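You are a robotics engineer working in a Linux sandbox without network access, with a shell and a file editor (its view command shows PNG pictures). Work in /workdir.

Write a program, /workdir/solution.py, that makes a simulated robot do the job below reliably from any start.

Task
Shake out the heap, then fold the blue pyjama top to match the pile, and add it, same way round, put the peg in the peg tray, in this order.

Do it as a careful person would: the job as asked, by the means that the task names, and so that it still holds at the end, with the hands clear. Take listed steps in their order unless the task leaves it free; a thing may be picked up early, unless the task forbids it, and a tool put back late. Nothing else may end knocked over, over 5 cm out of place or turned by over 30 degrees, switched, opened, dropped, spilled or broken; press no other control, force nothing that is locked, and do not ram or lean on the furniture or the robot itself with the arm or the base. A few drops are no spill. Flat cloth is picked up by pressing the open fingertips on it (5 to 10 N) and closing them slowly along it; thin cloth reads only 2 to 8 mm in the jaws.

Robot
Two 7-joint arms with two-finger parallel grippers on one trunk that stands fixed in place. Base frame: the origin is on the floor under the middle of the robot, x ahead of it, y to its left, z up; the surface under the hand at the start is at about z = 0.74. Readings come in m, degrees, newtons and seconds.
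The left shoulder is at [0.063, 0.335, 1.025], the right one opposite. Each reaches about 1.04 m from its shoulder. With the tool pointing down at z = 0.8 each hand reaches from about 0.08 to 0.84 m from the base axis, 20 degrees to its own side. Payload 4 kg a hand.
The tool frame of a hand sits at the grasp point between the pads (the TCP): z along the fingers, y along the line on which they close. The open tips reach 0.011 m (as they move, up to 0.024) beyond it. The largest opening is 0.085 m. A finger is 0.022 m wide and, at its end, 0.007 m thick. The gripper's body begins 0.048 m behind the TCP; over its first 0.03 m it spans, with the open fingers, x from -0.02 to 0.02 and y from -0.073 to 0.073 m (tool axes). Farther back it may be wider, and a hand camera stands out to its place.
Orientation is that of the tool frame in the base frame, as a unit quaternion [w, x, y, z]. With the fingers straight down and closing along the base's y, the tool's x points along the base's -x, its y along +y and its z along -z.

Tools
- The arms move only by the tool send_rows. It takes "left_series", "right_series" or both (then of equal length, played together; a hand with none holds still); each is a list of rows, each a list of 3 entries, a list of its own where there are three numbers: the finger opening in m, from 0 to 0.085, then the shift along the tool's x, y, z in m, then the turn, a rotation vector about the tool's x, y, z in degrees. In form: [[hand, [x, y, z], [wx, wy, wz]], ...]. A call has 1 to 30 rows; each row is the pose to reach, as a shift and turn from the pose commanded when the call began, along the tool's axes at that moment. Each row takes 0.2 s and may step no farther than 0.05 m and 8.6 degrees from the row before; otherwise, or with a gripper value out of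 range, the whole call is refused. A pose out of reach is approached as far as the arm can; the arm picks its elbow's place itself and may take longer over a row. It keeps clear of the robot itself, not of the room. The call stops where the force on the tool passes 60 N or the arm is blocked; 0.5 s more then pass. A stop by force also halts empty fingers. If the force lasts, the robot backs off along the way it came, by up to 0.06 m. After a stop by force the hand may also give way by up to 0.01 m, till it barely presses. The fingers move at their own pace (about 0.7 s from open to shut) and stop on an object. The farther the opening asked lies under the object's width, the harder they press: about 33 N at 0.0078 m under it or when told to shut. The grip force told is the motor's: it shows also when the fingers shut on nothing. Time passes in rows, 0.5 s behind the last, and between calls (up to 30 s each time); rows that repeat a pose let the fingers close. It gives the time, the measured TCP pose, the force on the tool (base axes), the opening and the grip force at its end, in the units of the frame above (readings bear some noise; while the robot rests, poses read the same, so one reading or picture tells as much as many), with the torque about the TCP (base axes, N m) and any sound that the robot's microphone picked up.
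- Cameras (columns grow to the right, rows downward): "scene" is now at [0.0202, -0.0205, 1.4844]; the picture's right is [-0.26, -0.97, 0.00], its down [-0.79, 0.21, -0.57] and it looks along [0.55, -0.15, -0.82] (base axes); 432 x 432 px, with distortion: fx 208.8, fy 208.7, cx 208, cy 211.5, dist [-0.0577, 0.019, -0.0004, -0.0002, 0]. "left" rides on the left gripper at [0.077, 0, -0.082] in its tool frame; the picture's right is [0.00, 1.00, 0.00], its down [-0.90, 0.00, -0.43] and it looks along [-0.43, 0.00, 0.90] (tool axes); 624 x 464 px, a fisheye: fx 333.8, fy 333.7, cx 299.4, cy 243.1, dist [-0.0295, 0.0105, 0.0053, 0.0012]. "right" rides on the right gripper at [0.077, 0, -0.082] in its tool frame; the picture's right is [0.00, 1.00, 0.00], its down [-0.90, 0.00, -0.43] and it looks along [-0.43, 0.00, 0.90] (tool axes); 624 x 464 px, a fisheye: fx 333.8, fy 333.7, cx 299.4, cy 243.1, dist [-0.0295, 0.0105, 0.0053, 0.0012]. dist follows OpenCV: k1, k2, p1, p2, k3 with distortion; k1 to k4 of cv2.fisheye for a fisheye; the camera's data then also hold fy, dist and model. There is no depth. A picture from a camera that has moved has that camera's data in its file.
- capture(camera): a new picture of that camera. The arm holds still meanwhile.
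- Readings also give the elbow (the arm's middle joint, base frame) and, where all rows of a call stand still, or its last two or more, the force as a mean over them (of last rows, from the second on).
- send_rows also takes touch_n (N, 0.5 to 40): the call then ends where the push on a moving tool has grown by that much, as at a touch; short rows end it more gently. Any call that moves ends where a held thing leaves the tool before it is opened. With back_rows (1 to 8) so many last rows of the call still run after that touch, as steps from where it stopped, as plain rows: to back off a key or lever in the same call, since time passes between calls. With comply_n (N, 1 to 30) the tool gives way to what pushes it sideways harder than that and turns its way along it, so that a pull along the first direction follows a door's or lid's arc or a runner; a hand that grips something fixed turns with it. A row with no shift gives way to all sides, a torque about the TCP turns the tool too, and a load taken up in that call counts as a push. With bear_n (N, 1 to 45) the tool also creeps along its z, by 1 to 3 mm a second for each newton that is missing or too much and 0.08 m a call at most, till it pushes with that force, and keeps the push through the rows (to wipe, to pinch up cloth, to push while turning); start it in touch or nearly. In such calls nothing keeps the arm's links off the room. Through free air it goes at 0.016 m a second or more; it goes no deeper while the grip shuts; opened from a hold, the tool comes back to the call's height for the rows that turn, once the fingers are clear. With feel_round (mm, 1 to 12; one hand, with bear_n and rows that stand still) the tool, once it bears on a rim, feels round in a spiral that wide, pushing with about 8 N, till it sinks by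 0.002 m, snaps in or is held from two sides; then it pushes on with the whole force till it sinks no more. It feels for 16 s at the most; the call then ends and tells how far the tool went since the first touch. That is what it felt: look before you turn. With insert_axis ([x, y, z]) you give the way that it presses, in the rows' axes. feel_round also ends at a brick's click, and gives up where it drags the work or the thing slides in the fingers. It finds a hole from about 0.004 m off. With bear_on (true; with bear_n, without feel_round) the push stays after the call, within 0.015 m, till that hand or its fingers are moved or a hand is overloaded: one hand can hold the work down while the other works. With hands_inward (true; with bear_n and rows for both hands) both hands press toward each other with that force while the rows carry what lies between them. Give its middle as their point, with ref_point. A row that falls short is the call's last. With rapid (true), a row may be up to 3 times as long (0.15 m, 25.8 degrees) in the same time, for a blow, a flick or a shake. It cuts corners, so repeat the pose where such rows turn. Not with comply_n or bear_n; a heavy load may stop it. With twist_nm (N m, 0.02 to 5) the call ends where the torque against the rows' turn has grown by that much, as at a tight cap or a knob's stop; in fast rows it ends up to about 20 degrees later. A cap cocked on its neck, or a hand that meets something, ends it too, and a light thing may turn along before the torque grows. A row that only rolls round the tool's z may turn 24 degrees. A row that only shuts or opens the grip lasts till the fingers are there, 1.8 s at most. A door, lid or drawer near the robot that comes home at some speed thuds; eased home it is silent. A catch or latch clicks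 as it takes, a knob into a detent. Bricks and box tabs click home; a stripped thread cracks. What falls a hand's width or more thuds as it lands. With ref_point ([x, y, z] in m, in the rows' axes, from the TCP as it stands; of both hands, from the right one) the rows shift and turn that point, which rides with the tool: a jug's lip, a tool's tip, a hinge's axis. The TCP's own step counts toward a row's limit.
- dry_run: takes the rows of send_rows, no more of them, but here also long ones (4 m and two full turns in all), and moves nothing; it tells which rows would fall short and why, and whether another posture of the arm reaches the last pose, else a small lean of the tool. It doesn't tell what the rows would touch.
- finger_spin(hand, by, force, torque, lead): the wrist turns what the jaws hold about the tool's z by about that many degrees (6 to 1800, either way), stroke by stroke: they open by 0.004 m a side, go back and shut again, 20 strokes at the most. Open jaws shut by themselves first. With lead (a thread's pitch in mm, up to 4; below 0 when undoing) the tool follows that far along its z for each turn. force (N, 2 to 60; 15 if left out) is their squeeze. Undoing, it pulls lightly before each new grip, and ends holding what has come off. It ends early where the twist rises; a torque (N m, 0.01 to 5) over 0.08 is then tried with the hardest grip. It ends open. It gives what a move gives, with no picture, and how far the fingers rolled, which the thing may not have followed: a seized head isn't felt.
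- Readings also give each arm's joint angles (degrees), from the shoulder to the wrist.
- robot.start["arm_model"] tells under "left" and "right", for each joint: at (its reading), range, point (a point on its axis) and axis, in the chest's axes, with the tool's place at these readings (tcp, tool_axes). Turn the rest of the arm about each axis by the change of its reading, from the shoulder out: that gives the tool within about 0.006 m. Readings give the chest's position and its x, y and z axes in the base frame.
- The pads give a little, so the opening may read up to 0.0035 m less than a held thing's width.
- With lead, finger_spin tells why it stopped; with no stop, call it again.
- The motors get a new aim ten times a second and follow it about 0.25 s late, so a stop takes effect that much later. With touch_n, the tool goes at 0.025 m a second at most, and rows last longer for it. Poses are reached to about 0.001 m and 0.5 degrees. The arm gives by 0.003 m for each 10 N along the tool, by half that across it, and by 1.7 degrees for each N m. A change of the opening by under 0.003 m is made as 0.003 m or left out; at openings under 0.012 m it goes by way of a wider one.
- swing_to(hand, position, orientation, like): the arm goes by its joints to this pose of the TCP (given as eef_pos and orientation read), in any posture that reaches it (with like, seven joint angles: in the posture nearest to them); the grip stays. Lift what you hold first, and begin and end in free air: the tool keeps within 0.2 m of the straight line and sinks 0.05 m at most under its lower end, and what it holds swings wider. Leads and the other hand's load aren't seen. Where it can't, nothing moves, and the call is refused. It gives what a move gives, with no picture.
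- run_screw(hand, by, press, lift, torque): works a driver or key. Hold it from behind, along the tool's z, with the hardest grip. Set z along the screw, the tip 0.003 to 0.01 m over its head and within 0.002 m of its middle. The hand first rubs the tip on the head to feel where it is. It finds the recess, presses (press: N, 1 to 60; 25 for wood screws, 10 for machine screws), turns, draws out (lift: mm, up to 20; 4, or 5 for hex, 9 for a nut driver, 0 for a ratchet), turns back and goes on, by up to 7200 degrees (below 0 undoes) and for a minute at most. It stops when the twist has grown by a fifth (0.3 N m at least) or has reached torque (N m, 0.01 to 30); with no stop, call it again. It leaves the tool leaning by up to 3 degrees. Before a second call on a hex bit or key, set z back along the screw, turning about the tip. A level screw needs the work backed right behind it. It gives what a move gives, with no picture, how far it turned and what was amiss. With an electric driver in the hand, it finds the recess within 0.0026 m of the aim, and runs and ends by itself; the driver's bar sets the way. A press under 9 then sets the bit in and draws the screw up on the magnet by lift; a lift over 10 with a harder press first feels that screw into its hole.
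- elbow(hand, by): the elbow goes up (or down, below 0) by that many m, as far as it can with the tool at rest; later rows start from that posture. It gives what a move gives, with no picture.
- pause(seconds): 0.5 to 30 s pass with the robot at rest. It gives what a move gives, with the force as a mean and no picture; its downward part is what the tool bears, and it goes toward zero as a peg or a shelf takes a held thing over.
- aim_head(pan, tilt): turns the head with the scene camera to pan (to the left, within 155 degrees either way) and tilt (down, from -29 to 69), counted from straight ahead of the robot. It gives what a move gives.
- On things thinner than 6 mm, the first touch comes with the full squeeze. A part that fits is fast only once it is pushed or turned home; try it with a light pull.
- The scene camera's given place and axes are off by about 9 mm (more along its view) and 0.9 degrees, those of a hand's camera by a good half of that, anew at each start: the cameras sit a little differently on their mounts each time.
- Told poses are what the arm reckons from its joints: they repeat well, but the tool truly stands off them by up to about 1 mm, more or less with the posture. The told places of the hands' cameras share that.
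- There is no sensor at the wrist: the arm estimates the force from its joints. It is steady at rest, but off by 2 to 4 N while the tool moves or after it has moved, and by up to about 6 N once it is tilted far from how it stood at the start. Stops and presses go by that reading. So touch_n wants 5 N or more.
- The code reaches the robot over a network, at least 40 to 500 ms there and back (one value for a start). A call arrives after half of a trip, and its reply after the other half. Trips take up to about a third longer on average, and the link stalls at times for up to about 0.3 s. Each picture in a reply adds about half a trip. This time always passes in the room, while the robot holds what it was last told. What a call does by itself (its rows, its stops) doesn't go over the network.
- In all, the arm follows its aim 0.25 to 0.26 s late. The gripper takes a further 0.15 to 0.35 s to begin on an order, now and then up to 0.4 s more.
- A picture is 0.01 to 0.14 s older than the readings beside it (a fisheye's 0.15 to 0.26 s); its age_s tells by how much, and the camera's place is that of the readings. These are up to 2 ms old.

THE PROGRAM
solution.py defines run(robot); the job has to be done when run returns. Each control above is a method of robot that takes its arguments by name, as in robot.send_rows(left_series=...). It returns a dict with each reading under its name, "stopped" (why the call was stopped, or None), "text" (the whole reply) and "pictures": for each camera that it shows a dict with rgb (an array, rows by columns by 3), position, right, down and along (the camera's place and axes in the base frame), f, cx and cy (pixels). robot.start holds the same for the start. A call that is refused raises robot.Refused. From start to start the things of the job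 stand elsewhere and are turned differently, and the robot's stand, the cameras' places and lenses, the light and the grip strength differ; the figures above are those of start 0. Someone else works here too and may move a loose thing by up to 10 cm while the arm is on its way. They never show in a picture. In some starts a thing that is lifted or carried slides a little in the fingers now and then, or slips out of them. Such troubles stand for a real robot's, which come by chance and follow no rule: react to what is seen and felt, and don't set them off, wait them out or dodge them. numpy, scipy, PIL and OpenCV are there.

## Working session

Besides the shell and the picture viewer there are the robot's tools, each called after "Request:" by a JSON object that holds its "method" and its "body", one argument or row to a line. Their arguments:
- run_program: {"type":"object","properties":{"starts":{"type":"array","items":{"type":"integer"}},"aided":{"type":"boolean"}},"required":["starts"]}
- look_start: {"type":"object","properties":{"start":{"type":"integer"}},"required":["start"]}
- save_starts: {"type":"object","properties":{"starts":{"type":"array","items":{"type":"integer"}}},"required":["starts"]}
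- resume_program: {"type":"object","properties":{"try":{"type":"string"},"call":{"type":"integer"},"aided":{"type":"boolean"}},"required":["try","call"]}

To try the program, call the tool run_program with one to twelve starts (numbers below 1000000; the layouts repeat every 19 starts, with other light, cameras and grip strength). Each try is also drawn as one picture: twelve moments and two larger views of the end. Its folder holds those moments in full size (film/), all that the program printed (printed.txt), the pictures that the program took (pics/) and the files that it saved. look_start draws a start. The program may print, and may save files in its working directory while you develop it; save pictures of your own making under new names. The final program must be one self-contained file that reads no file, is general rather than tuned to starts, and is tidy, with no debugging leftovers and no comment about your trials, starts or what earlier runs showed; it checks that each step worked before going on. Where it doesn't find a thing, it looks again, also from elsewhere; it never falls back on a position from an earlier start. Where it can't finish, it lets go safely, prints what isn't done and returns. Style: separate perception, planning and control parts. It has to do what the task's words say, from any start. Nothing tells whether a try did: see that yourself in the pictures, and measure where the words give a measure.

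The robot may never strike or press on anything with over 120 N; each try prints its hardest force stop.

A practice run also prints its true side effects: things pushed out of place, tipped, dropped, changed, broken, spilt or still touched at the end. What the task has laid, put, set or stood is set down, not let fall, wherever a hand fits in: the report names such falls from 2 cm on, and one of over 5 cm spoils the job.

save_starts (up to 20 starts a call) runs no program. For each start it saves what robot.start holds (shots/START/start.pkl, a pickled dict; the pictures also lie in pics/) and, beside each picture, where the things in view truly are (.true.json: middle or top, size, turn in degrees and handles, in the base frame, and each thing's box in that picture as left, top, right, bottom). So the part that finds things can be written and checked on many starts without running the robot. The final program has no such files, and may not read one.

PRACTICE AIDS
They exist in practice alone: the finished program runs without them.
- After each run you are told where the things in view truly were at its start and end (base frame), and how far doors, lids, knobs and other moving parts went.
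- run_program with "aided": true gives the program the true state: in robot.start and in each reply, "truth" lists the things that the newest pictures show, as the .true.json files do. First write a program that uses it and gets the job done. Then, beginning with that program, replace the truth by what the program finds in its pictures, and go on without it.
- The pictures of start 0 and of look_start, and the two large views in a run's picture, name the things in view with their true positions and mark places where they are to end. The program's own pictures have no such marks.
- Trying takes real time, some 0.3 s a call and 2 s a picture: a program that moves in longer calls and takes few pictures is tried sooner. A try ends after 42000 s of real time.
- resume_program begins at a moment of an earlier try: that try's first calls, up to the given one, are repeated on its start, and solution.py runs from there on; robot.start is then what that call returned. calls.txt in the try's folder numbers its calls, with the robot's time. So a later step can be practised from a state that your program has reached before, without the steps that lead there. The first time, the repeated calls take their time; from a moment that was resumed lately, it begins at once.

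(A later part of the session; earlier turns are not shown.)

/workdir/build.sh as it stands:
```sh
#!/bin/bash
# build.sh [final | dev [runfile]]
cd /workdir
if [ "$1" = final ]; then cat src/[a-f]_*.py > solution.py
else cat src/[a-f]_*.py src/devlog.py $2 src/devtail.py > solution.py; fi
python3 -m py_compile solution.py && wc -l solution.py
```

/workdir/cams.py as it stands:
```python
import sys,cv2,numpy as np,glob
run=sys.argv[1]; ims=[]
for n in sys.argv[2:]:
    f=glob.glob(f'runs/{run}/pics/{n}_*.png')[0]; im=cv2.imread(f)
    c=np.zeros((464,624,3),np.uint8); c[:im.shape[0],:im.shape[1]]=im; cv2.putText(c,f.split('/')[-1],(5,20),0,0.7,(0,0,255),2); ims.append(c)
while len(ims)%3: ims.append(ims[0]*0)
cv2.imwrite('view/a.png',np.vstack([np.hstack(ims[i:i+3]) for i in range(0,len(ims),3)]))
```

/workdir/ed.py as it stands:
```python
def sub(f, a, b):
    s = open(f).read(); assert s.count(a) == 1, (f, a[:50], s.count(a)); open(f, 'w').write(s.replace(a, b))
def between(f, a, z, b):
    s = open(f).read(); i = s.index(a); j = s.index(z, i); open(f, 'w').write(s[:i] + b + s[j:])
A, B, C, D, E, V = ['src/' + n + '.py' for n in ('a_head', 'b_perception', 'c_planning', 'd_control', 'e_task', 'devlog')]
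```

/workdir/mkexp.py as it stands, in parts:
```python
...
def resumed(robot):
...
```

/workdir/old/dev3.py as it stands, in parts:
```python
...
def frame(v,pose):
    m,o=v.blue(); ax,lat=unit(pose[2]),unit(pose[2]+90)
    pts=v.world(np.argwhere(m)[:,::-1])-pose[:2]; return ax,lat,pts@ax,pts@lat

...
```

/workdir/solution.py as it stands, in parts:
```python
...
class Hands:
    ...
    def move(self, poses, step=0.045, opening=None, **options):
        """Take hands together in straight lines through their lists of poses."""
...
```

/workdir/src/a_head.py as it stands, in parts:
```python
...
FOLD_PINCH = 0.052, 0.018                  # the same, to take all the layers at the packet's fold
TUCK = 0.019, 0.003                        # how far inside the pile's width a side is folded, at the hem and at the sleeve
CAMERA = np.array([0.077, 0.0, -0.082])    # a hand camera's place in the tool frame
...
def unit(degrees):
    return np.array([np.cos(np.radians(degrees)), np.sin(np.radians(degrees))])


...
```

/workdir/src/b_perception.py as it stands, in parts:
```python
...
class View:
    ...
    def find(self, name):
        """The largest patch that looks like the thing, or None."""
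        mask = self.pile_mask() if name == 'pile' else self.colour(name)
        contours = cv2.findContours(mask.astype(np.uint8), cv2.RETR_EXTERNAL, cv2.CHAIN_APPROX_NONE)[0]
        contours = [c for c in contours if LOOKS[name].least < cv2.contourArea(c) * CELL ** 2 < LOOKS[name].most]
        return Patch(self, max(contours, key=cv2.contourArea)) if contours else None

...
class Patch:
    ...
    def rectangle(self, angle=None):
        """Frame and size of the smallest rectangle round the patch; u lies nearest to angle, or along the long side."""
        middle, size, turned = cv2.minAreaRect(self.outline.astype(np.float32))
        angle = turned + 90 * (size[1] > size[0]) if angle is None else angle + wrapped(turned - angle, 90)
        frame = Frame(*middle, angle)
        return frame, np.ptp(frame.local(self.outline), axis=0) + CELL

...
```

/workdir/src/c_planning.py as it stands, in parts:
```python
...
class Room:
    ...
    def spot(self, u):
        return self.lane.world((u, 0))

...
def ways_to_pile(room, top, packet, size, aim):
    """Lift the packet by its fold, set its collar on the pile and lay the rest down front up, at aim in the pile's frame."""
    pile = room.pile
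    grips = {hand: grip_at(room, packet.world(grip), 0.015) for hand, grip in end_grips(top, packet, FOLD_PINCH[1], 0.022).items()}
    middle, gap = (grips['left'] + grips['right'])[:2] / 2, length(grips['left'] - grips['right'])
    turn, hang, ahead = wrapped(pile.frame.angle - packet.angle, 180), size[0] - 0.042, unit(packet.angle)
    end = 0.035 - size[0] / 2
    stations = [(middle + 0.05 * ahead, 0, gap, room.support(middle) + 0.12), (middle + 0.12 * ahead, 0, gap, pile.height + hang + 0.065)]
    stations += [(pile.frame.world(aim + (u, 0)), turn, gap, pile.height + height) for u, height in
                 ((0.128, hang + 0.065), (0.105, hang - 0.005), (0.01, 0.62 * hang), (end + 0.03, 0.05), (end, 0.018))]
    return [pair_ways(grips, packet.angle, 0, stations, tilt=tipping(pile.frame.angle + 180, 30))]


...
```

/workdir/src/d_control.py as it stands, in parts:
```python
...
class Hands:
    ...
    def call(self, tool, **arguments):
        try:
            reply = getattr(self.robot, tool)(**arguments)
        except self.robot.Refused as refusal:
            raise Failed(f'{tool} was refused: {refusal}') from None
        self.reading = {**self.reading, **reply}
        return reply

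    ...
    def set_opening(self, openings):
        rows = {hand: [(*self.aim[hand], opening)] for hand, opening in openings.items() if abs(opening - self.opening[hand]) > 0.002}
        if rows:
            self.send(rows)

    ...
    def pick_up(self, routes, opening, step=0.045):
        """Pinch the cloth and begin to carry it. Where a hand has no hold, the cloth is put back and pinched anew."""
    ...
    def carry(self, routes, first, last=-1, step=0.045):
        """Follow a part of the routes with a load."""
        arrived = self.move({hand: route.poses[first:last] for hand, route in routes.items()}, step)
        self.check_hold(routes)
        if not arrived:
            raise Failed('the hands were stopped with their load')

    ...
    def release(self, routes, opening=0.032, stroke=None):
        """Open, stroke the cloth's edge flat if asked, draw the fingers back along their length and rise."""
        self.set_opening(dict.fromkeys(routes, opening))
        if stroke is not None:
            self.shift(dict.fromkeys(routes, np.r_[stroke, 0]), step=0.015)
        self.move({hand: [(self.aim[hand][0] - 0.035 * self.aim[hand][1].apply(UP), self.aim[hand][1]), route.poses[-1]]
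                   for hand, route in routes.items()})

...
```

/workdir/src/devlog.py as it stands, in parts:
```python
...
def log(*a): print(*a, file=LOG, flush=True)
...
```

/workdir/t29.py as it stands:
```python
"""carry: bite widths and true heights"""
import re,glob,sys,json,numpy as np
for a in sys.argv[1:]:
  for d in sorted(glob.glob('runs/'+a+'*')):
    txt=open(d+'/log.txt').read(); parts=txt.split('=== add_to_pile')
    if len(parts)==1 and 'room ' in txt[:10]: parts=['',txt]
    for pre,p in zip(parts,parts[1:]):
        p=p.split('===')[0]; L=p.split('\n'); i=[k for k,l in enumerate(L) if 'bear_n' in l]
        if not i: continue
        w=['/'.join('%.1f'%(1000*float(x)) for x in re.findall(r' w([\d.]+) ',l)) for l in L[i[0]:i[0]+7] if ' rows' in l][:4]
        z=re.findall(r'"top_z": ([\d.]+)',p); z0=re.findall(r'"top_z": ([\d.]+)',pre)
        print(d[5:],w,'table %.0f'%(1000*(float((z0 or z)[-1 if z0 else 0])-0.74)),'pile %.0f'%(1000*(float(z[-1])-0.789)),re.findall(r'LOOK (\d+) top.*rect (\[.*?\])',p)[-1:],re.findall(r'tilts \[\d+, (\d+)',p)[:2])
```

View /workdir/runs/033_start78/film.png

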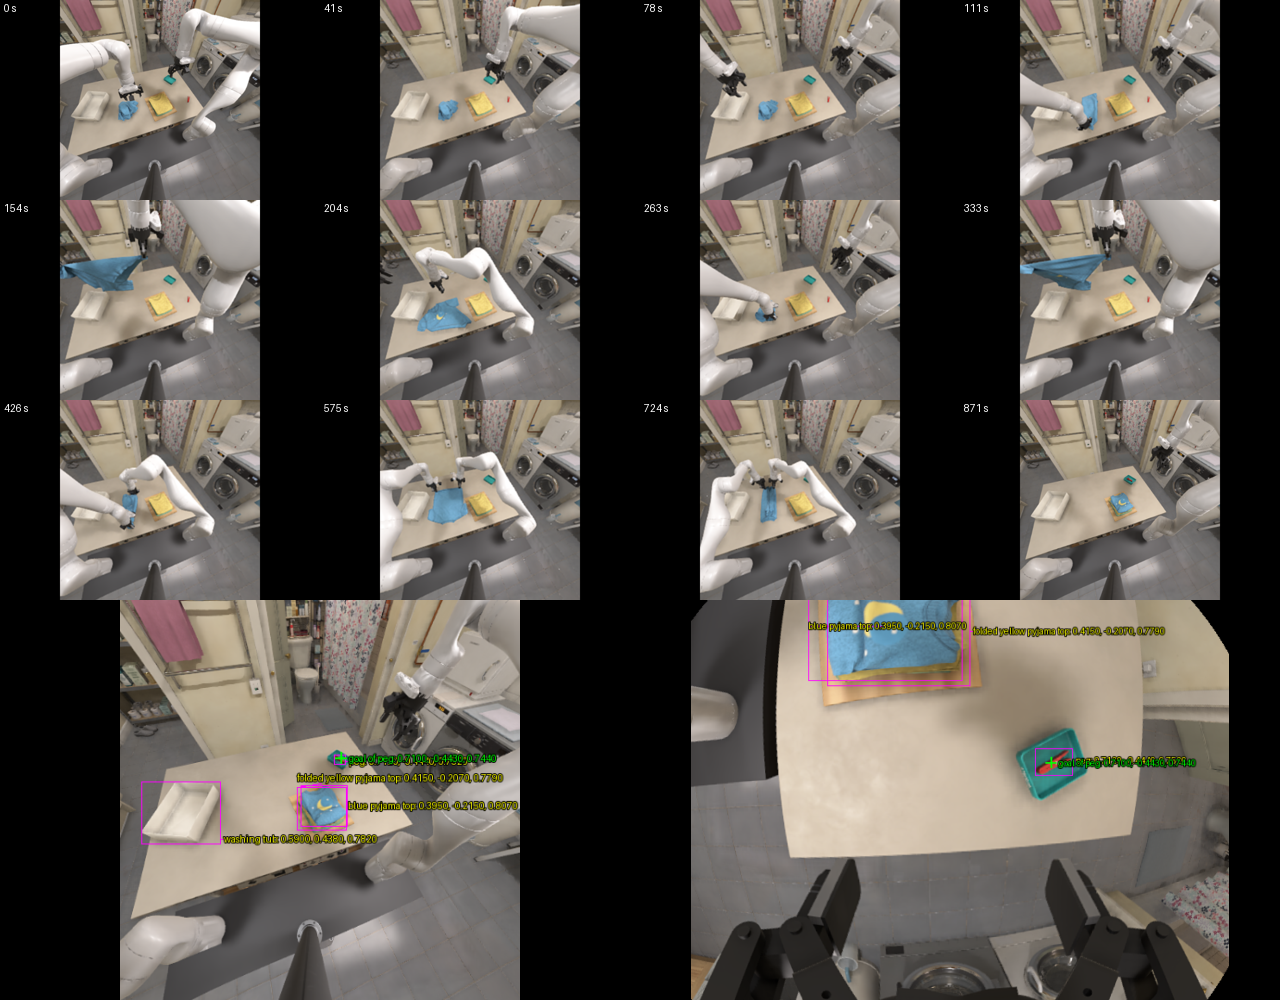

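```bash
cd /workdir && grep -n "=== add_to\|route" runs/033_start70/log.txt | tail -5 | cut -c1-330; python3 mkexp.py 033_start70 028_start63 033_start78 && python3 - <<'E'
from ed import *
sub(C, "(end + 0.03, 0.05), (end, 0.018))]", "(end + 0.025, 0.065), (end, 0.032))]")
sub(A, "TUCK = 0.019, 0.003  ", "TUCK = 0.018, -0.002 ")
E
cat > src/exp5.py <<'E'

def run(robot):
    job = resumed(robot); hands = job.hands; pile = job.room.pile
    top = job.find('top', job.room.spot(0.22), 0.5, 0.015)
    routes = job.planner.routes(ways_to_pile(job.room, top, *top.rectangle(180), np.zeros(2)))
    def snap():
        for c in ('left', 'right'): hands.call('capture', camera=c)
    hands.pick_up(routes, FOLD_PINCH[0], step=0.025)
    hands.carry(routes, 3, 5, step=0.025)
    snap()
    hands.carry(routes, 5, step=0.03)
    snap()
    hands.set_opening(dict.fromkeys(routes, 0.028))
    snap()
    hands.release(routes, 0.028, stroke=-0.03 * unit(pile.frame.angle))
    top = job.find('top', pile.frame.origin, 0.45, pile.height + 0.008)
E
./build.sh dev "src/exproom.py src/exp5.py"
```

```text
188:   route left [[0.728, 0.098, 0.749], [0.676, 0.102, 0.856], [0.55, 0.11, 0.903], [0.424, 0.118, 0.867], [0.372, 0.121, 0.772]] tilts [16, 11, 12, 13, 14, 14, 16]
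189:   route right [[0.73, 0.011, 0.749], [0.676, 0.015, 0.861], [0.544, 0.023, 0.91], [0.413, 0.032, 0.872], [0.358, 0.035, 0.772]] tilts [23, 11, 14, 13, 14, 16, 16]
210:=== add_to_pile (after call 148, t=520)
212:   route left [[0.522, 0.128, 0.759], [0.472, 0.13, 0.864], [0.402, 0.132, 1.035], [0.523, -0.185, 1.035], [0.501, -0.191, 0.965], [0.41, -0.217, 0.904], [0.359, -0.232, 0.846], [0.33, -0.24, 0.813]] tilts [23, 23, 23, 23, 23, 25, 28, 32, 37, 37]
213:   route right [[0.514, 0.011, 0.757], [0.464, 0.013, 0.862], [0.394, 0.016, 1.033], [0.552, -0.298, 1.033], [0.53, -0.304, 0.963], [0.439, -0.33, 0.901], [0.388, -0.345, 0.844], [0.359, -0.353, 0.813]] tilts [11, 11, 11, 11, 11, 14, 19, 21, 22, 32]
1406 solution.py
```

Request:
{"method": "resume_program", "body": {
  "try": "033_start70",
  "call": 148,
  "aided": true
}}

```text
start 70: the program ran to its end; ended at 593 s after 24 calls; force stops 0; side effects: none; picture: runs/034_start70/film.png
truly, at the start (base frame, m): blue pyjama top middle [0.447, 0.101, 0.772], its own corners (two of the hem, then the upper outer ends) [[0.526, 0.105, 0.741], [0.454, 0.097, 0.741], [0.398, 0.199, 0.741], [0.502, 0.024, 0.741]], the middle of its top edge [0.363, 0.123, 0.745], 20% lying open; peg middle [0.338, -0.537, 0.748], turned -126.0 degrees; peg tray top [0.544, -0.518, 0.744], turned -105.0 degrees; peg tray middle [0.544, -0.518, 0.755], turned -105.0 degrees; folded yellow pyjama top middle [0.418, -0.278, 0.779], turned -74.0 degrees; folded green pyjama top middle [0.417, -0.27, 0.758], turned -77.0 degrees; linen board middle [0.415, -0.276, 0.744], turned -75.0 degrees
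truly, at the end (base frame, m): blue pyjama top middle [0.449, -0.272, 0.795], its own corners (two of the hem, then the upper outer ends) [[0.48, -0.172, 0.801], [0.476, -0.181, 0.793], [0.57, -0.281, 0.754], [0.264, -0.311, 0.743]], the middle of its top edge [0.372, -0.277, 0.803], 35% lying open; peg middle [0.338, -0.537, 0.748], turned -126.0 degrees; peg tray top [0.544, -0.518, 0.744], turned -105.0 degrees; folded yellow pyjama top middle [0.418, -0.278, 0.779], turned -74.0 degrees; folded green pyjama top middle [0.417, -0.27, 0.758], turned -77.0 degrees; linen board middle [0.415, -0.276, 0.744], turned -75.0 degrees; peg tray middle [0.544, -0.518, 0.755], turned -105.0 degrees; washing tub middle [0.641, 0.453, 0.782], turned -172.0 degrees
```

```bash
cd /workdir && ls runs | tail -3 && cut -c1-330 runs/034_start70/log.txt | sed -E 's/q\[[^]]*\]//g'; sed -n 140,160p runs/033_start70/calls.txt | cut -c1-200
```

```text
033_start85
033_start88
034_start70
room 0
#1 swing_to 1s t=525.9 | L p[0.437,0.46,1.145] f[-2.3,-0.3,1.2] w0.0850  | R p[0.436,-0.461,1.146] f[-1.3,0.9,0.6] w0.0846 
#2 swing_to 2s t=529.1 | L p[0.449,0.164,1.15] f[0.0,-0.2,0.9] w0.0850  | R p[0.437,-0.46,1.146] f[0.1,-0.1,0.2] w0.0846 
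#3 cap left {"top_z": 0.799, "own_corners": [[0.512, 0.074, 0.778], [0.447, 0.004, 0.768], [0.407, 0.098, 0.743], [0.56, 0.19, 0.784]], "lies_open": 0.29, "neck": [0.546, 0.201, 0.751]}
LOOK 1 top mid [0.459 0.091] area 0.0419 whole True rect [0.266 0.218] 25.7 print False
   plan ['left', 'right'] cost 1.85
   route left [[0.538, 0.211, 0.759], [0.492, 0.189, 0.864], [0.429, 0.159, 1.086], [0.534, -0.207, 1.087], [0.512, -0.214, 1.016], [0.422, -0.242, 0.936], [0.342, -0.266, 0.863], [0.318, -0.273, 0.829]] tilts [23, 23, 23, 23, 29, 25, 28, 32, 37, 37]
   route right [[0.551, 0.146, 0.759], [0.506, 0.124, 0.864], [0.443, 0.094, 1.086], [0.538, -0.273, 1.086], [0.516, -0.28, 1.016], [0.425, -0.308, 0.936], [0.346, -0.332, 0.863], [0.322, -0.339, 0.831]] tilts [25, 23, 23, 23, 24, 25, 28, 31, 32, 37]
#4 rows1 1s t=531.1 | L p[0.449,0.164,1.15] f[0.0,-0.2,0.9] w0.0523  | R p[0.437,-0.46,1.146] f[0.0,-0.3,0.3] w0.0519 
#5 swing_to 7s t=542.5 | L p[0.449,0.164,1.15] f[-0.9,-0.2,0.6] w0.0523  | R p[0.554,0.136,0.951] f[-1.4,2.4,1.2] w0.0519 
#6 swing_to 2s t=545.1 | L p[0.533,0.22,0.952] f[-1.5,-1.6,2.3] w0.0523  | R p[0.554,0.136,0.951] f[-1.3,2.4,1.6] w0.0519 
#7 rows6 5s t=547.0 | L p[0.533,0.219,0.781] f[-0.2,0.5,2.6] w0.0523  | R p[0.555,0.137,0.782] f[-0.1,1.3,-1.8] w0.0519 
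#8 rows6 bear_n 110s t=557.9 | L p[0.536,0.214,0.772] f[-1.1,0.6,6.8] w0.0051  | R p[0.552,0.145,0.77] f[0.7,0.7,8.0] w0.0062 
#9 rows6 24s t=560.5 | L p[0.488,0.198,0.885] f[-1.5,0.4,1.5] w0.0051  | R p[0.509,0.116,0.883] f[-1.5,1.8,0.3] w0.0047 
#10 rows26 59s t=567.1 | L p[0.532,-0.196,1.108] f[-1.3,-0.5,0.6] w0.0051  | R p[0.54,-0.283,1.108] f[-0.6,3.0,-1.7] w0.0043 
#11 cap left {"top_z": 1.121, "own_corners": [[0.486, -0.167, 0.803], [0.476, -0.177, 0.803], [0.568, -0.283, 0.772], [0.549, -0.217, 1.11]], "lies_open": 0.15, "neck": [0.549, -0.231, 1.018]}
#12 cap right {"top_z": 1.121, "own_corners": [[0.486, -0.167, 0.803], [0.476, -0.177, 0.803], [0.567, -0.281, 0.772], [0.549, -0.217, 1.11]], "lies_open": 0.14, "neck": [0.549, -0.23, 1.018]}
#13 rows14 39s t=570.8 | L p[0.308,-0.268,0.847] f[0.0,-0.5,2.3] w0.0047  | R p[0.318,-0.351,0.85] f[1.1,2.8,-0.6] w0.0043 
#14 cap left {"top_z": 0.861, "own_corners": [[0.48, -0.172, 0.801], [0.475, -0.181, 0.793], [0.569, -0.281, 0.754], [0.325, -0.287, 0.852]], "lies_open": 0.32, "neck": [0.367, -0.279, 0.81]}
#15 cap right {"top_z": 0.861, "own_corners": [[0.48, -0.172, 0.801], [0.475, -0.181, 0.793], [0.569, -0.281, 0.754], [0.325, -0.287, 0.852]], "lies_open": 0.32, "neck": [0.367, -0.279, 0.809]}
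#16 rows1 19s t=573.2 | L p[0.308,-0.268,0.847] f[0.4,0.1,2.2] w0.0281  | R p[0.32,-0.351,0.851] f[-0.7,-0.8,-1.5] w0.0285 
#17 cap left {"top_z": 0.858, "own_corners": [[0.48, -0.172, 0.801], [0.476, -0.181, 0.793], [0.57, -0.281, 0.754], [0.309, -0.294, 0.856]], "lies_open": 0.33, "neck": [0.372, -0.278, 0.802]}
#18 cap right {"top_z": 0.858, "own_corners": [[0.48, -0.172, 0.801], [0.476, -0.181, 0.793], [0.57, -0.281, 0.754], [0.309, -0.294, 0.856]], "lies_open": 0.33, "neck": [0.372, -0.278, 0.802]}
#19 rows3 14s t=575.0 | L p[0.279,-0.277,0.847] f[1.1,0.8,0.3] w0.0277  | R p[0.291,-0.36,0.851] f[-0.7,1.9,-1.5] w0.0285 
#20 rows5 13s t=576.7 | L p[0.305,-0.267,1.018] f[0.0,-0.3,0.5] w0.0277  | R p[0.314,-0.352,1.018] f[2.1,2.4,-1.3] w0.0285 
#21 swing_to 6s t=584.4 | L p[0.437,0.46,1.146] f[0.0,-0.2,0.2] w0.0277  | R p[0.314,-0.351,1.018] f[-0.2,-0.7,0.4] w0.0285 
#22 swing_to 5s t=591.0 | L p[0.437,0.46,1.146] f[-0.3,0.6,0.6] w0.0277  | R p[0.447,-0.357,1.1] f[-0.3,-0.5,-2.0] w0.0285 
#23 rows1 1s t=592.5 | L p[0.437,0.46,1.146] f[-0.3,0.8,0.6] w0.0277  | R p[0.446,-0.357,1.1] f[-1.5,1.0,0.3] w0.0850 
#24 cap right {"top_z": 0.835, "own_corners": [[0.48, -0.172, 0.801], [0.476, -0.181, 0.793], [0.57, -0.281, 0.754], [0.264, -0.311, 0.743]], "lies_open": 0.35, "neck": [0.372, -0.277, 0.803]}
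LOOK 2 top mid [ 0.435 -0.277] area 0.0463 whole True rect [0.306 0.218] 7.3 print False
140 487.2 s send_rows
141 501.1 s swing_to
142 510.7 s swing_to
143 512.4 s send_rows
144 512.5 s capture
145 516.1 s swing_to
146 518.0 s swing_to
147 519.5 s send_rows
148 519.5 s capture
149 521.1 s send_rows
150 524.0 s swing_to
151 536.6 s swing_to
152 538.3 s send_rows
153 544.9 s send_rows
154 546.6 s send_rows
155 552.5 s send_rows
156 556.9 s send_rows
157 558.3 s send_rows
158 559.7 s send_rows
159 561.4 s send_rows
160 569.2 s swing_to
```

View /workdir/runs/034_start70/film.png

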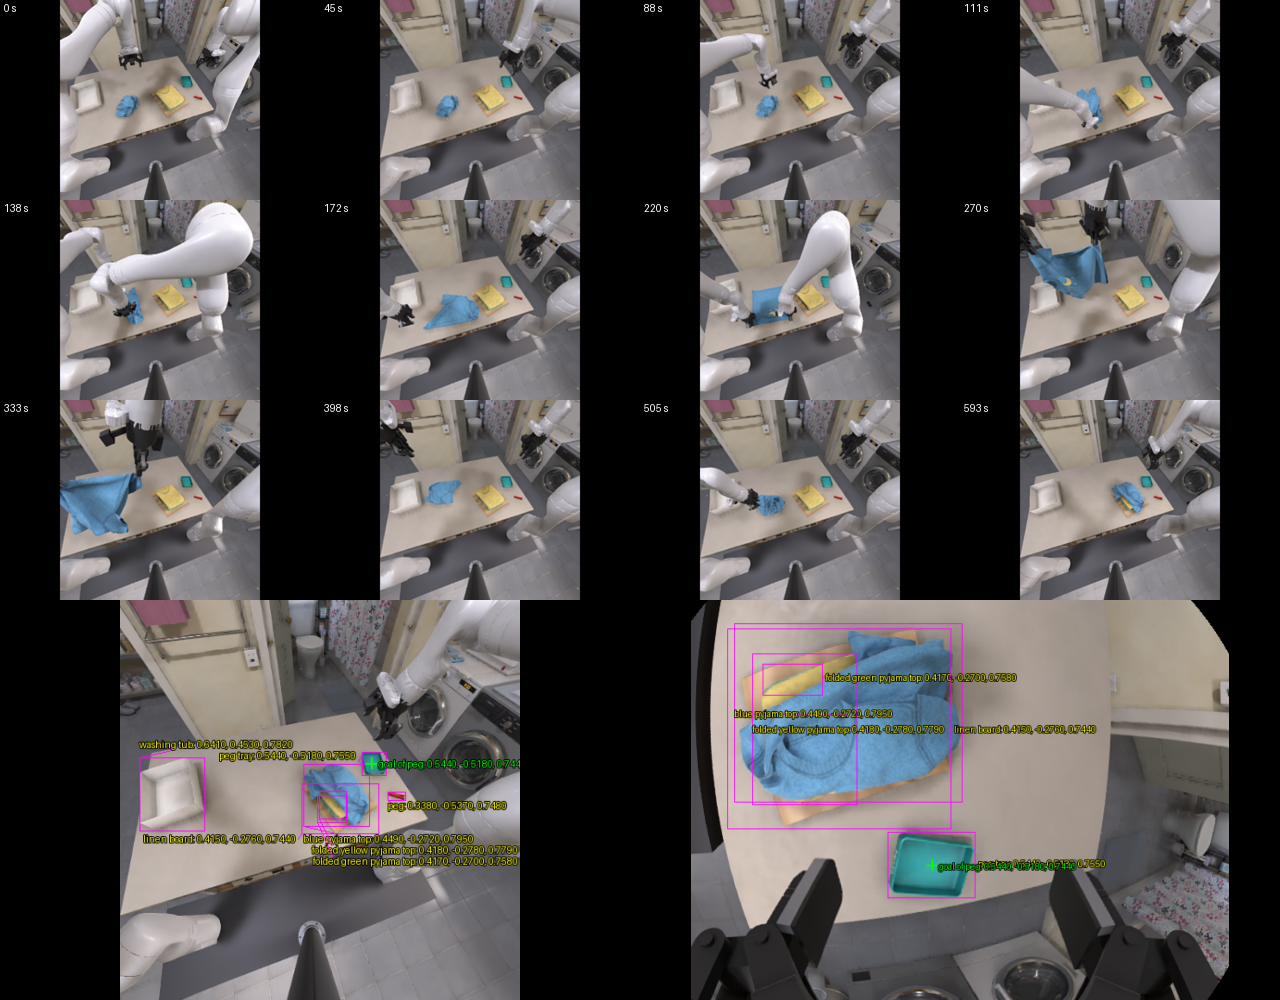

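Request:
{"method": "resume_program", "body": {
  "try": "028_start63",
  "call": 130,
  "aided": true
}}

```text
start 63: the program ran to its end; ended at 579 s after 23 calls; force stops 0; side effects: none; picture: runs/035_start63/film.png
truly, at the start (base frame, m): blue pyjama top middle [0.503, 0.019, 0.772], its own corners (two of the hem, then the upper outer ends) [[0.424, 0.014, 0.741], [0.496, 0.023, 0.741], [0.552, -0.079, 0.741], [0.448, 0.096, 0.741]], the middle of its top edge [0.587, -0.004, 0.745], 20% lying open; peg middle [0.35, -0.56, 0.748], turned 142.0 degrees; peg tray top [0.572, -0.573, 0.744], turned -97.0 degrees; folded yellow pyjama top middle [0.455, -0.291, 0.779], turned -104.0 degrees; folded green pyjama top middle [0.453, -0.288, 0.758], turned -107.0 degrees; linen board middle [0.453, -0.287, 0.744], turned -105.0 degrees; peg tray middle [0.572, -0.573, 0.755], turned -97.0 degrees
truly, at the end (base frame, m): blue pyjama top middle [0.44, -0.281, 0.805], its own corners (two of the hem, then the upper outer ends) [[0.528, -0.255, 0.791], [0.512, -0.322, 0.791], [0.464, -0.35, 0.816], [0.469, -0.253, 0.808]], the middle of its top edge [0.554, -0.302, 0.791], 26% lying open; peg middle [0.35, -0.56, 0.748], turned 142.0 degrees; peg tray top [0.572, -0.573, 0.744], turned -97.0 degrees; folded yellow pyjama top middle [0.455, -0.291, 0.779], turned -104.0 degrees; folded green pyjama top middle [0.453, -0.288, 0.758], turned -107.0 degrees; linen board middle [0.453, -0.287, 0.744], turned -105.0 degrees; peg tray middle [0.572, -0.573, 0.755], turned -97.0 degrees
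```

```bash
cd /workdir && python3 t29.py 032 035; ls runs/035_start63/pics runs/032_start63/pics | grep png | tr '\n' ' '; python3 big2.py 030_start63:2:0.065 032_start63:2:0.065 035_start63:2:0.065; cp view/a.png view/b.png; python3 cams.py 035_start63 $(ls runs/035_start63/pics | grep png | cut -c1-3 | tail -7 | head -6)
```

```text
032_start63 ['8.6/7.4', '8.2/7.4', '8.2/7.4', '8.2/7.4'] table 43 pile 40 [('2', '[0.227 0.183]')] ['11', '0']
035_start63 ['8.6/8.2', '8.2/7.4', '8.2/7.4', '8.2/7.4'] table 43 pile 43 [('2', '[0.23  0.184]')] ['11', '0']
165_left.png 167_left.png 176_left.png 177_right.png 179_left.png 180_right.png 188_right.png 164_left.png 166_left.png 176_left.png 177_right.png 179_left.png 180_right.png 182_left.png 183_right.png 190_right.png 
```

View /workdir/view/b.png

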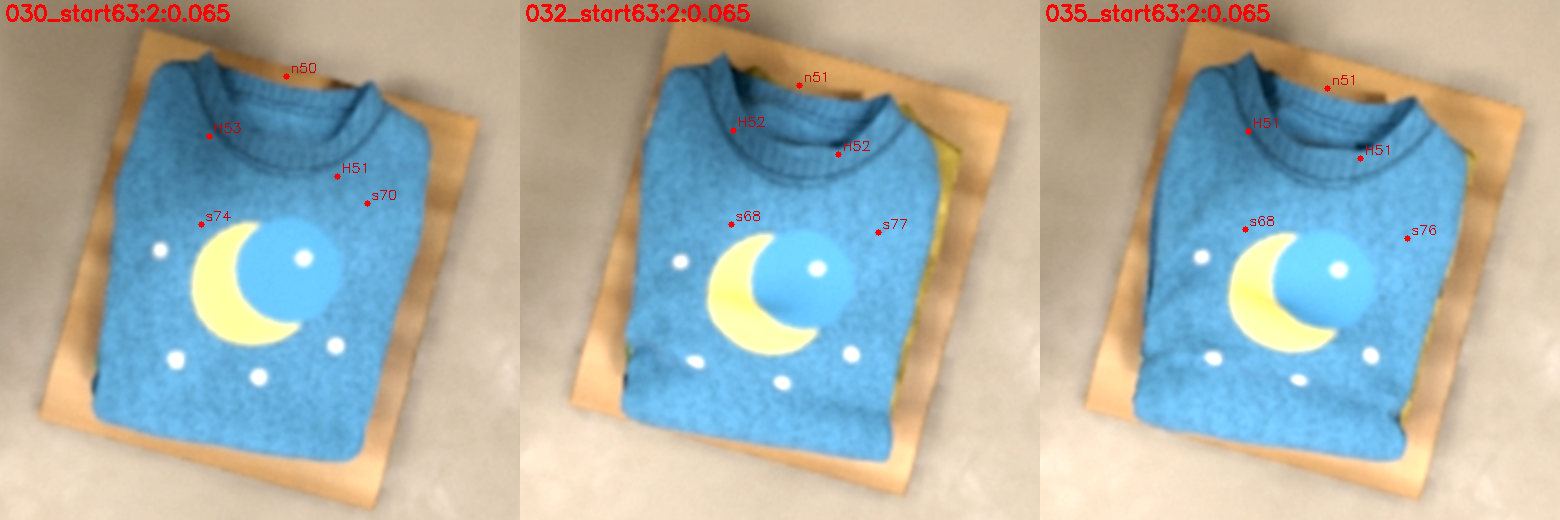

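View /workdir/view/a.png

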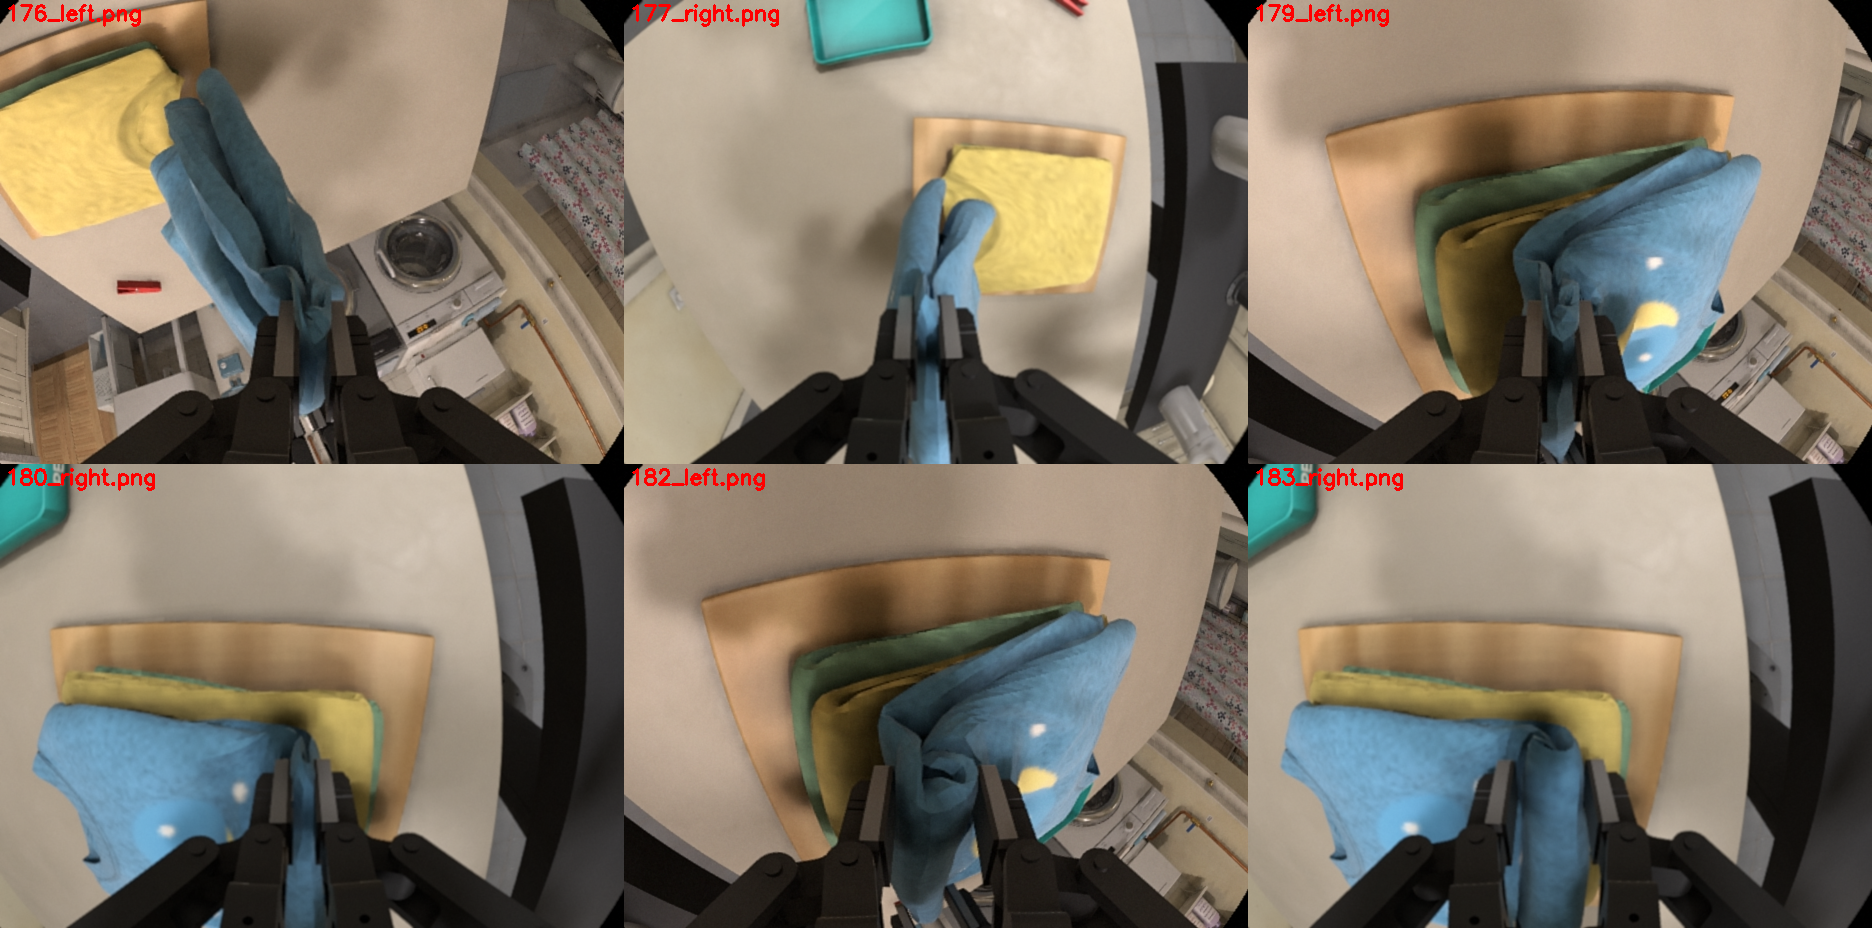

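```bash
cd /workdir && grep -h "^FOLD_PINCH\|pick_up(routes, 0.0\|sideways" runs/03[012]_start63/solution.py | cut -c1-150; python3 - <<'E'
from ed import *
sub(C, """                 ((0.128, hang + 0.065), (0.105, hang - 0.005), (0.01, 0.62 * hang), (end + 0.025, 0.065), (end, 0.032))]
""", """                 ((0.128, hang + 0.065), (0.105, hang - 0.005), (0.01, 0.62 * hang), (end + 0.027, 0.058), (end, 0.024),
                  (end - 0.006, 0.042), (end - 0.032, 0.026))]
""")
E
cat > src/exp5.py <<'E'

def run(robot):
    job = resumed(robot); hands = job.hands; pile = job.room.pile
    top = job.find('top', (0.44, 0.07), 0.5, 0.015)
    routes = job.planner.routes(ways_to_pile(job.room, top, *top.rectangle(180), np.zeros(2)))
    def snap():
        for c in ('left', 'right'): hands.call('capture', camera=c)
    hands.pick_up(routes, FOLD_PINCH[0], step=0.025)
    hands.carry(routes, 3, 5, step=0.025)
    hands.carry(routes, 5, -3, step=0.03)
    hands.set_opening(dict.fromkeys(routes, 0.026))
    snap()
    hands.move({hand: [route.poses[-3]] for hand, route in routes.items()})
    hands.set_opening(dict.fromkeys(routes, 0))
    snap()
    hands.move({hand: [route.poses[-2]] for hand, route in routes.items()}, step=0.012)
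    snap()
    hands.release(routes, 0.024, stroke=-0.012 * unit(pile.frame.angle))
    top = job.find('top', pile.frame.origin, 0.45, pile.height + 0.008)
E
./build.sh dev "src/exproom.py src/exp5.py"
```

```text
def end_grips(top, frame, inward, sideways):
    across = top.span(frame, 0, start + 0.035) + (sideways, -sideways)
        hands.pick_up(routes, 0.03 if kind == 'hem' else 0.033)
            hands.pick_up(routes, 0.04, step=0.025)
    hands.pick_up(routes, 0.04, step=0.025)
def end_grips(top, frame, inward, sideways):
    across = top.span(frame, 0, start + 0.035) + (sideways, -sideways)
        hands.pick_up(routes, 0.03 if kind == 'hem' else 0.033)
            hands.pick_up(routes, 0.04, step=0.025)
    hands.pick_up(routes, 0.04, step=0.025)
FOLD_PINCH = 0.052, 0.018                  # the same, to take all the layers at the packet's fold
def end_grips(top, frame, inward, sideways):
    across = top.span(frame, 0, start + 0.035) + (sideways, -sideways)
        hands.pick_up(routes, 0.03 if kind == 'hem' else 0.033)
1410 solution.py
```

Request:
{"method": "resume_program", "body": {
  "try": "028_start63",
  "call": 130,
  "aided": true
}}

```text
start 63: the program ran to its end; ended at 590 s after 27 calls; force stops 0; side effects: none; picture: runs/036_start63/film.png
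truly, at the start (base frame, m): blue pyjama top middle [0.503, 0.019, 0.772], its own corners (two of the hem, then the upper outer ends) [[0.424, 0.014, 0.741], [0.496, 0.023, 0.741], [0.552, -0.079, 0.741], [0.448, 0.096, 0.741]], the middle of its top edge [0.587, -0.004, 0.745], 20% lying open; peg middle [0.35, -0.56, 0.748], turned 142.0 degrees; peg tray top [0.572, -0.573, 0.744], turned -97.0 degrees; folded yellow pyjama top middle [0.455, -0.291, 0.779], turned -104.0 degrees; folded green pyjama top middle [0.453, -0.288, 0.758], turned -107.0 degrees; linen board middle [0.453, -0.287, 0.744], turned -105.0 degrees; peg tray middle [0.572, -0.573, 0.755], turned -97.0 degrees
truly, at the end (base frame, m): blue pyjama top middle [0.438, -0.278, 0.805], its own corners (two of the hem, then the upper outer ends) [[0.522, -0.252, 0.795], [0.518, -0.315, 0.791], [0.467, -0.346, 0.809], [0.463, -0.251, 0.808]], the middle of its top edge [0.555, -0.286, 0.791], 26% lying open; peg middle [0.35, -0.56, 0.748], turned 142.0 degrees; peg tray top [0.572, -0.573, 0.744], turned -97.0 degrees; folded yellow pyjama top middle [0.455, -0.291, 0.779], turned -104.0 degrees; folded green pyjama top middle [0.453, -0.288, 0.758], turned -107.0 degrees; linen board middle [0.453, -0.287, 0.744], turned -105.0 degrees; peg tray middle [0.572, -0.573, 0.755], turned -97.0 degrees
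```

```bash
cd /workdir && cat > xp.sh <<'E'
#!/bin/bash
# xp.sh RUN [others...]: result of a carry experiment
cd /workdir; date; r=$(basename runs/$1*); grep -A14 bear_n runs/$r/log.txt | grep rows | sed -E 's/q\[[^]]*\]//g' | cut -c1-200
python3 big2.py $(for o in "${@:2}" $1; do echo "$(basename runs/$o*):2:0.065"; done); cp view/a.png view/b.png
python3 cams.py $r $(ls runs/$r/pics | grep png | cut -c1-3 | tail -7 | head -6)
python3 -c "
import cv2,numpy as np
a,b=cv2.imread('view/a.png'),cv2.imread('view/b.png'); a=cv2.resize(a,(1560,int(a.shape[0]*1560/a.shape[1])),interpolation=cv2.INTER_AREA); b=np.pad(b,((0,0),(0,1560-b.shape[1]),(0,0))); cv2.imwrite('view/a.png',np.vstack([b,a]))"
grep LOOK runs/$r/log.txt | tail -1
E
chmod +x xp.sh; ./xp.sh 036 030 035
```

```text
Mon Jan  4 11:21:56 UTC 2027
#7 rows6 bear_n 148s t=527.9 | L p[0.532,0.117,0.771] f[-1.8,-0.2,7.8] w0.0090  | R p[0.514,-0.009,0.771] f[-1.1,0.0,6.6] w0.0082 
#8 rows6 56s t=530.0 | L p[0.482,0.128,0.885] f[-0.5,0.6,-2.4] w0.0086  | R p[0.463,-0.002,0.881] f[-0.2,-0.2,-0.5] w0.0082 
#9 rows25 111s t=535.9 | L p[0.585,-0.247,1.048] f[-0.8,1.0,-3.7] w0.0082  | R p[0.558,-0.38,1.048] f[0.8,1.8,0.4] w0.0082 
#10 rows12 66s t=539.3 | L p[0.392,-0.203,0.839] f[0.2,-0.2,-1.0] w0.0086  | R p[0.365,-0.331,0.837] f[0.1,0.7,2.0] w0.0082 
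#11 rows1 26s t=540.9 | L p[0.392,-0.203,0.838] f[-0.6,0.2,-0.4] w0.0265  | R p[0.365,-0.331,0.837] f[-0.4,0.0,1.7] w0.0261 
#14 rows1 18s t=543.4 | L p[0.383,-0.2,0.855] f[-1.5,-1.4,-0.8] w0.0265  | R p[0.361,-0.329,0.855] f[0.1,-0.3,0.2] w0.0261 
#15 rows1 100s t=549.3 | L p[0.384,-0.2,0.854] f[-0.3,-1.3,-1.2] w0.0062  | R p[0.361,-0.329,0.855] f[0.1,-0.4,0.2] w0.0000 
#18 rows3 29s t=552.0 | L p[0.356,-0.194,0.838] f[0.1,0.1,-1.2] w0.0062  | R p[0.337,-0.322,0.84] f[0.4,-0.1,0.8] w0.0000 
#21 rows1 30s t=555.0 | L p[0.356,-0.194,0.837] f[-0.3,0.5,-0.7] w0.0246  | R p[0.337,-0.322,0.84] f[0.2,-0.1,0.8] w0.0242 
LOOK 2 top mid [ 0.446 -0.278] area 0.0374 whole True rect [0.231 0.18 ] 175.2 print True
```

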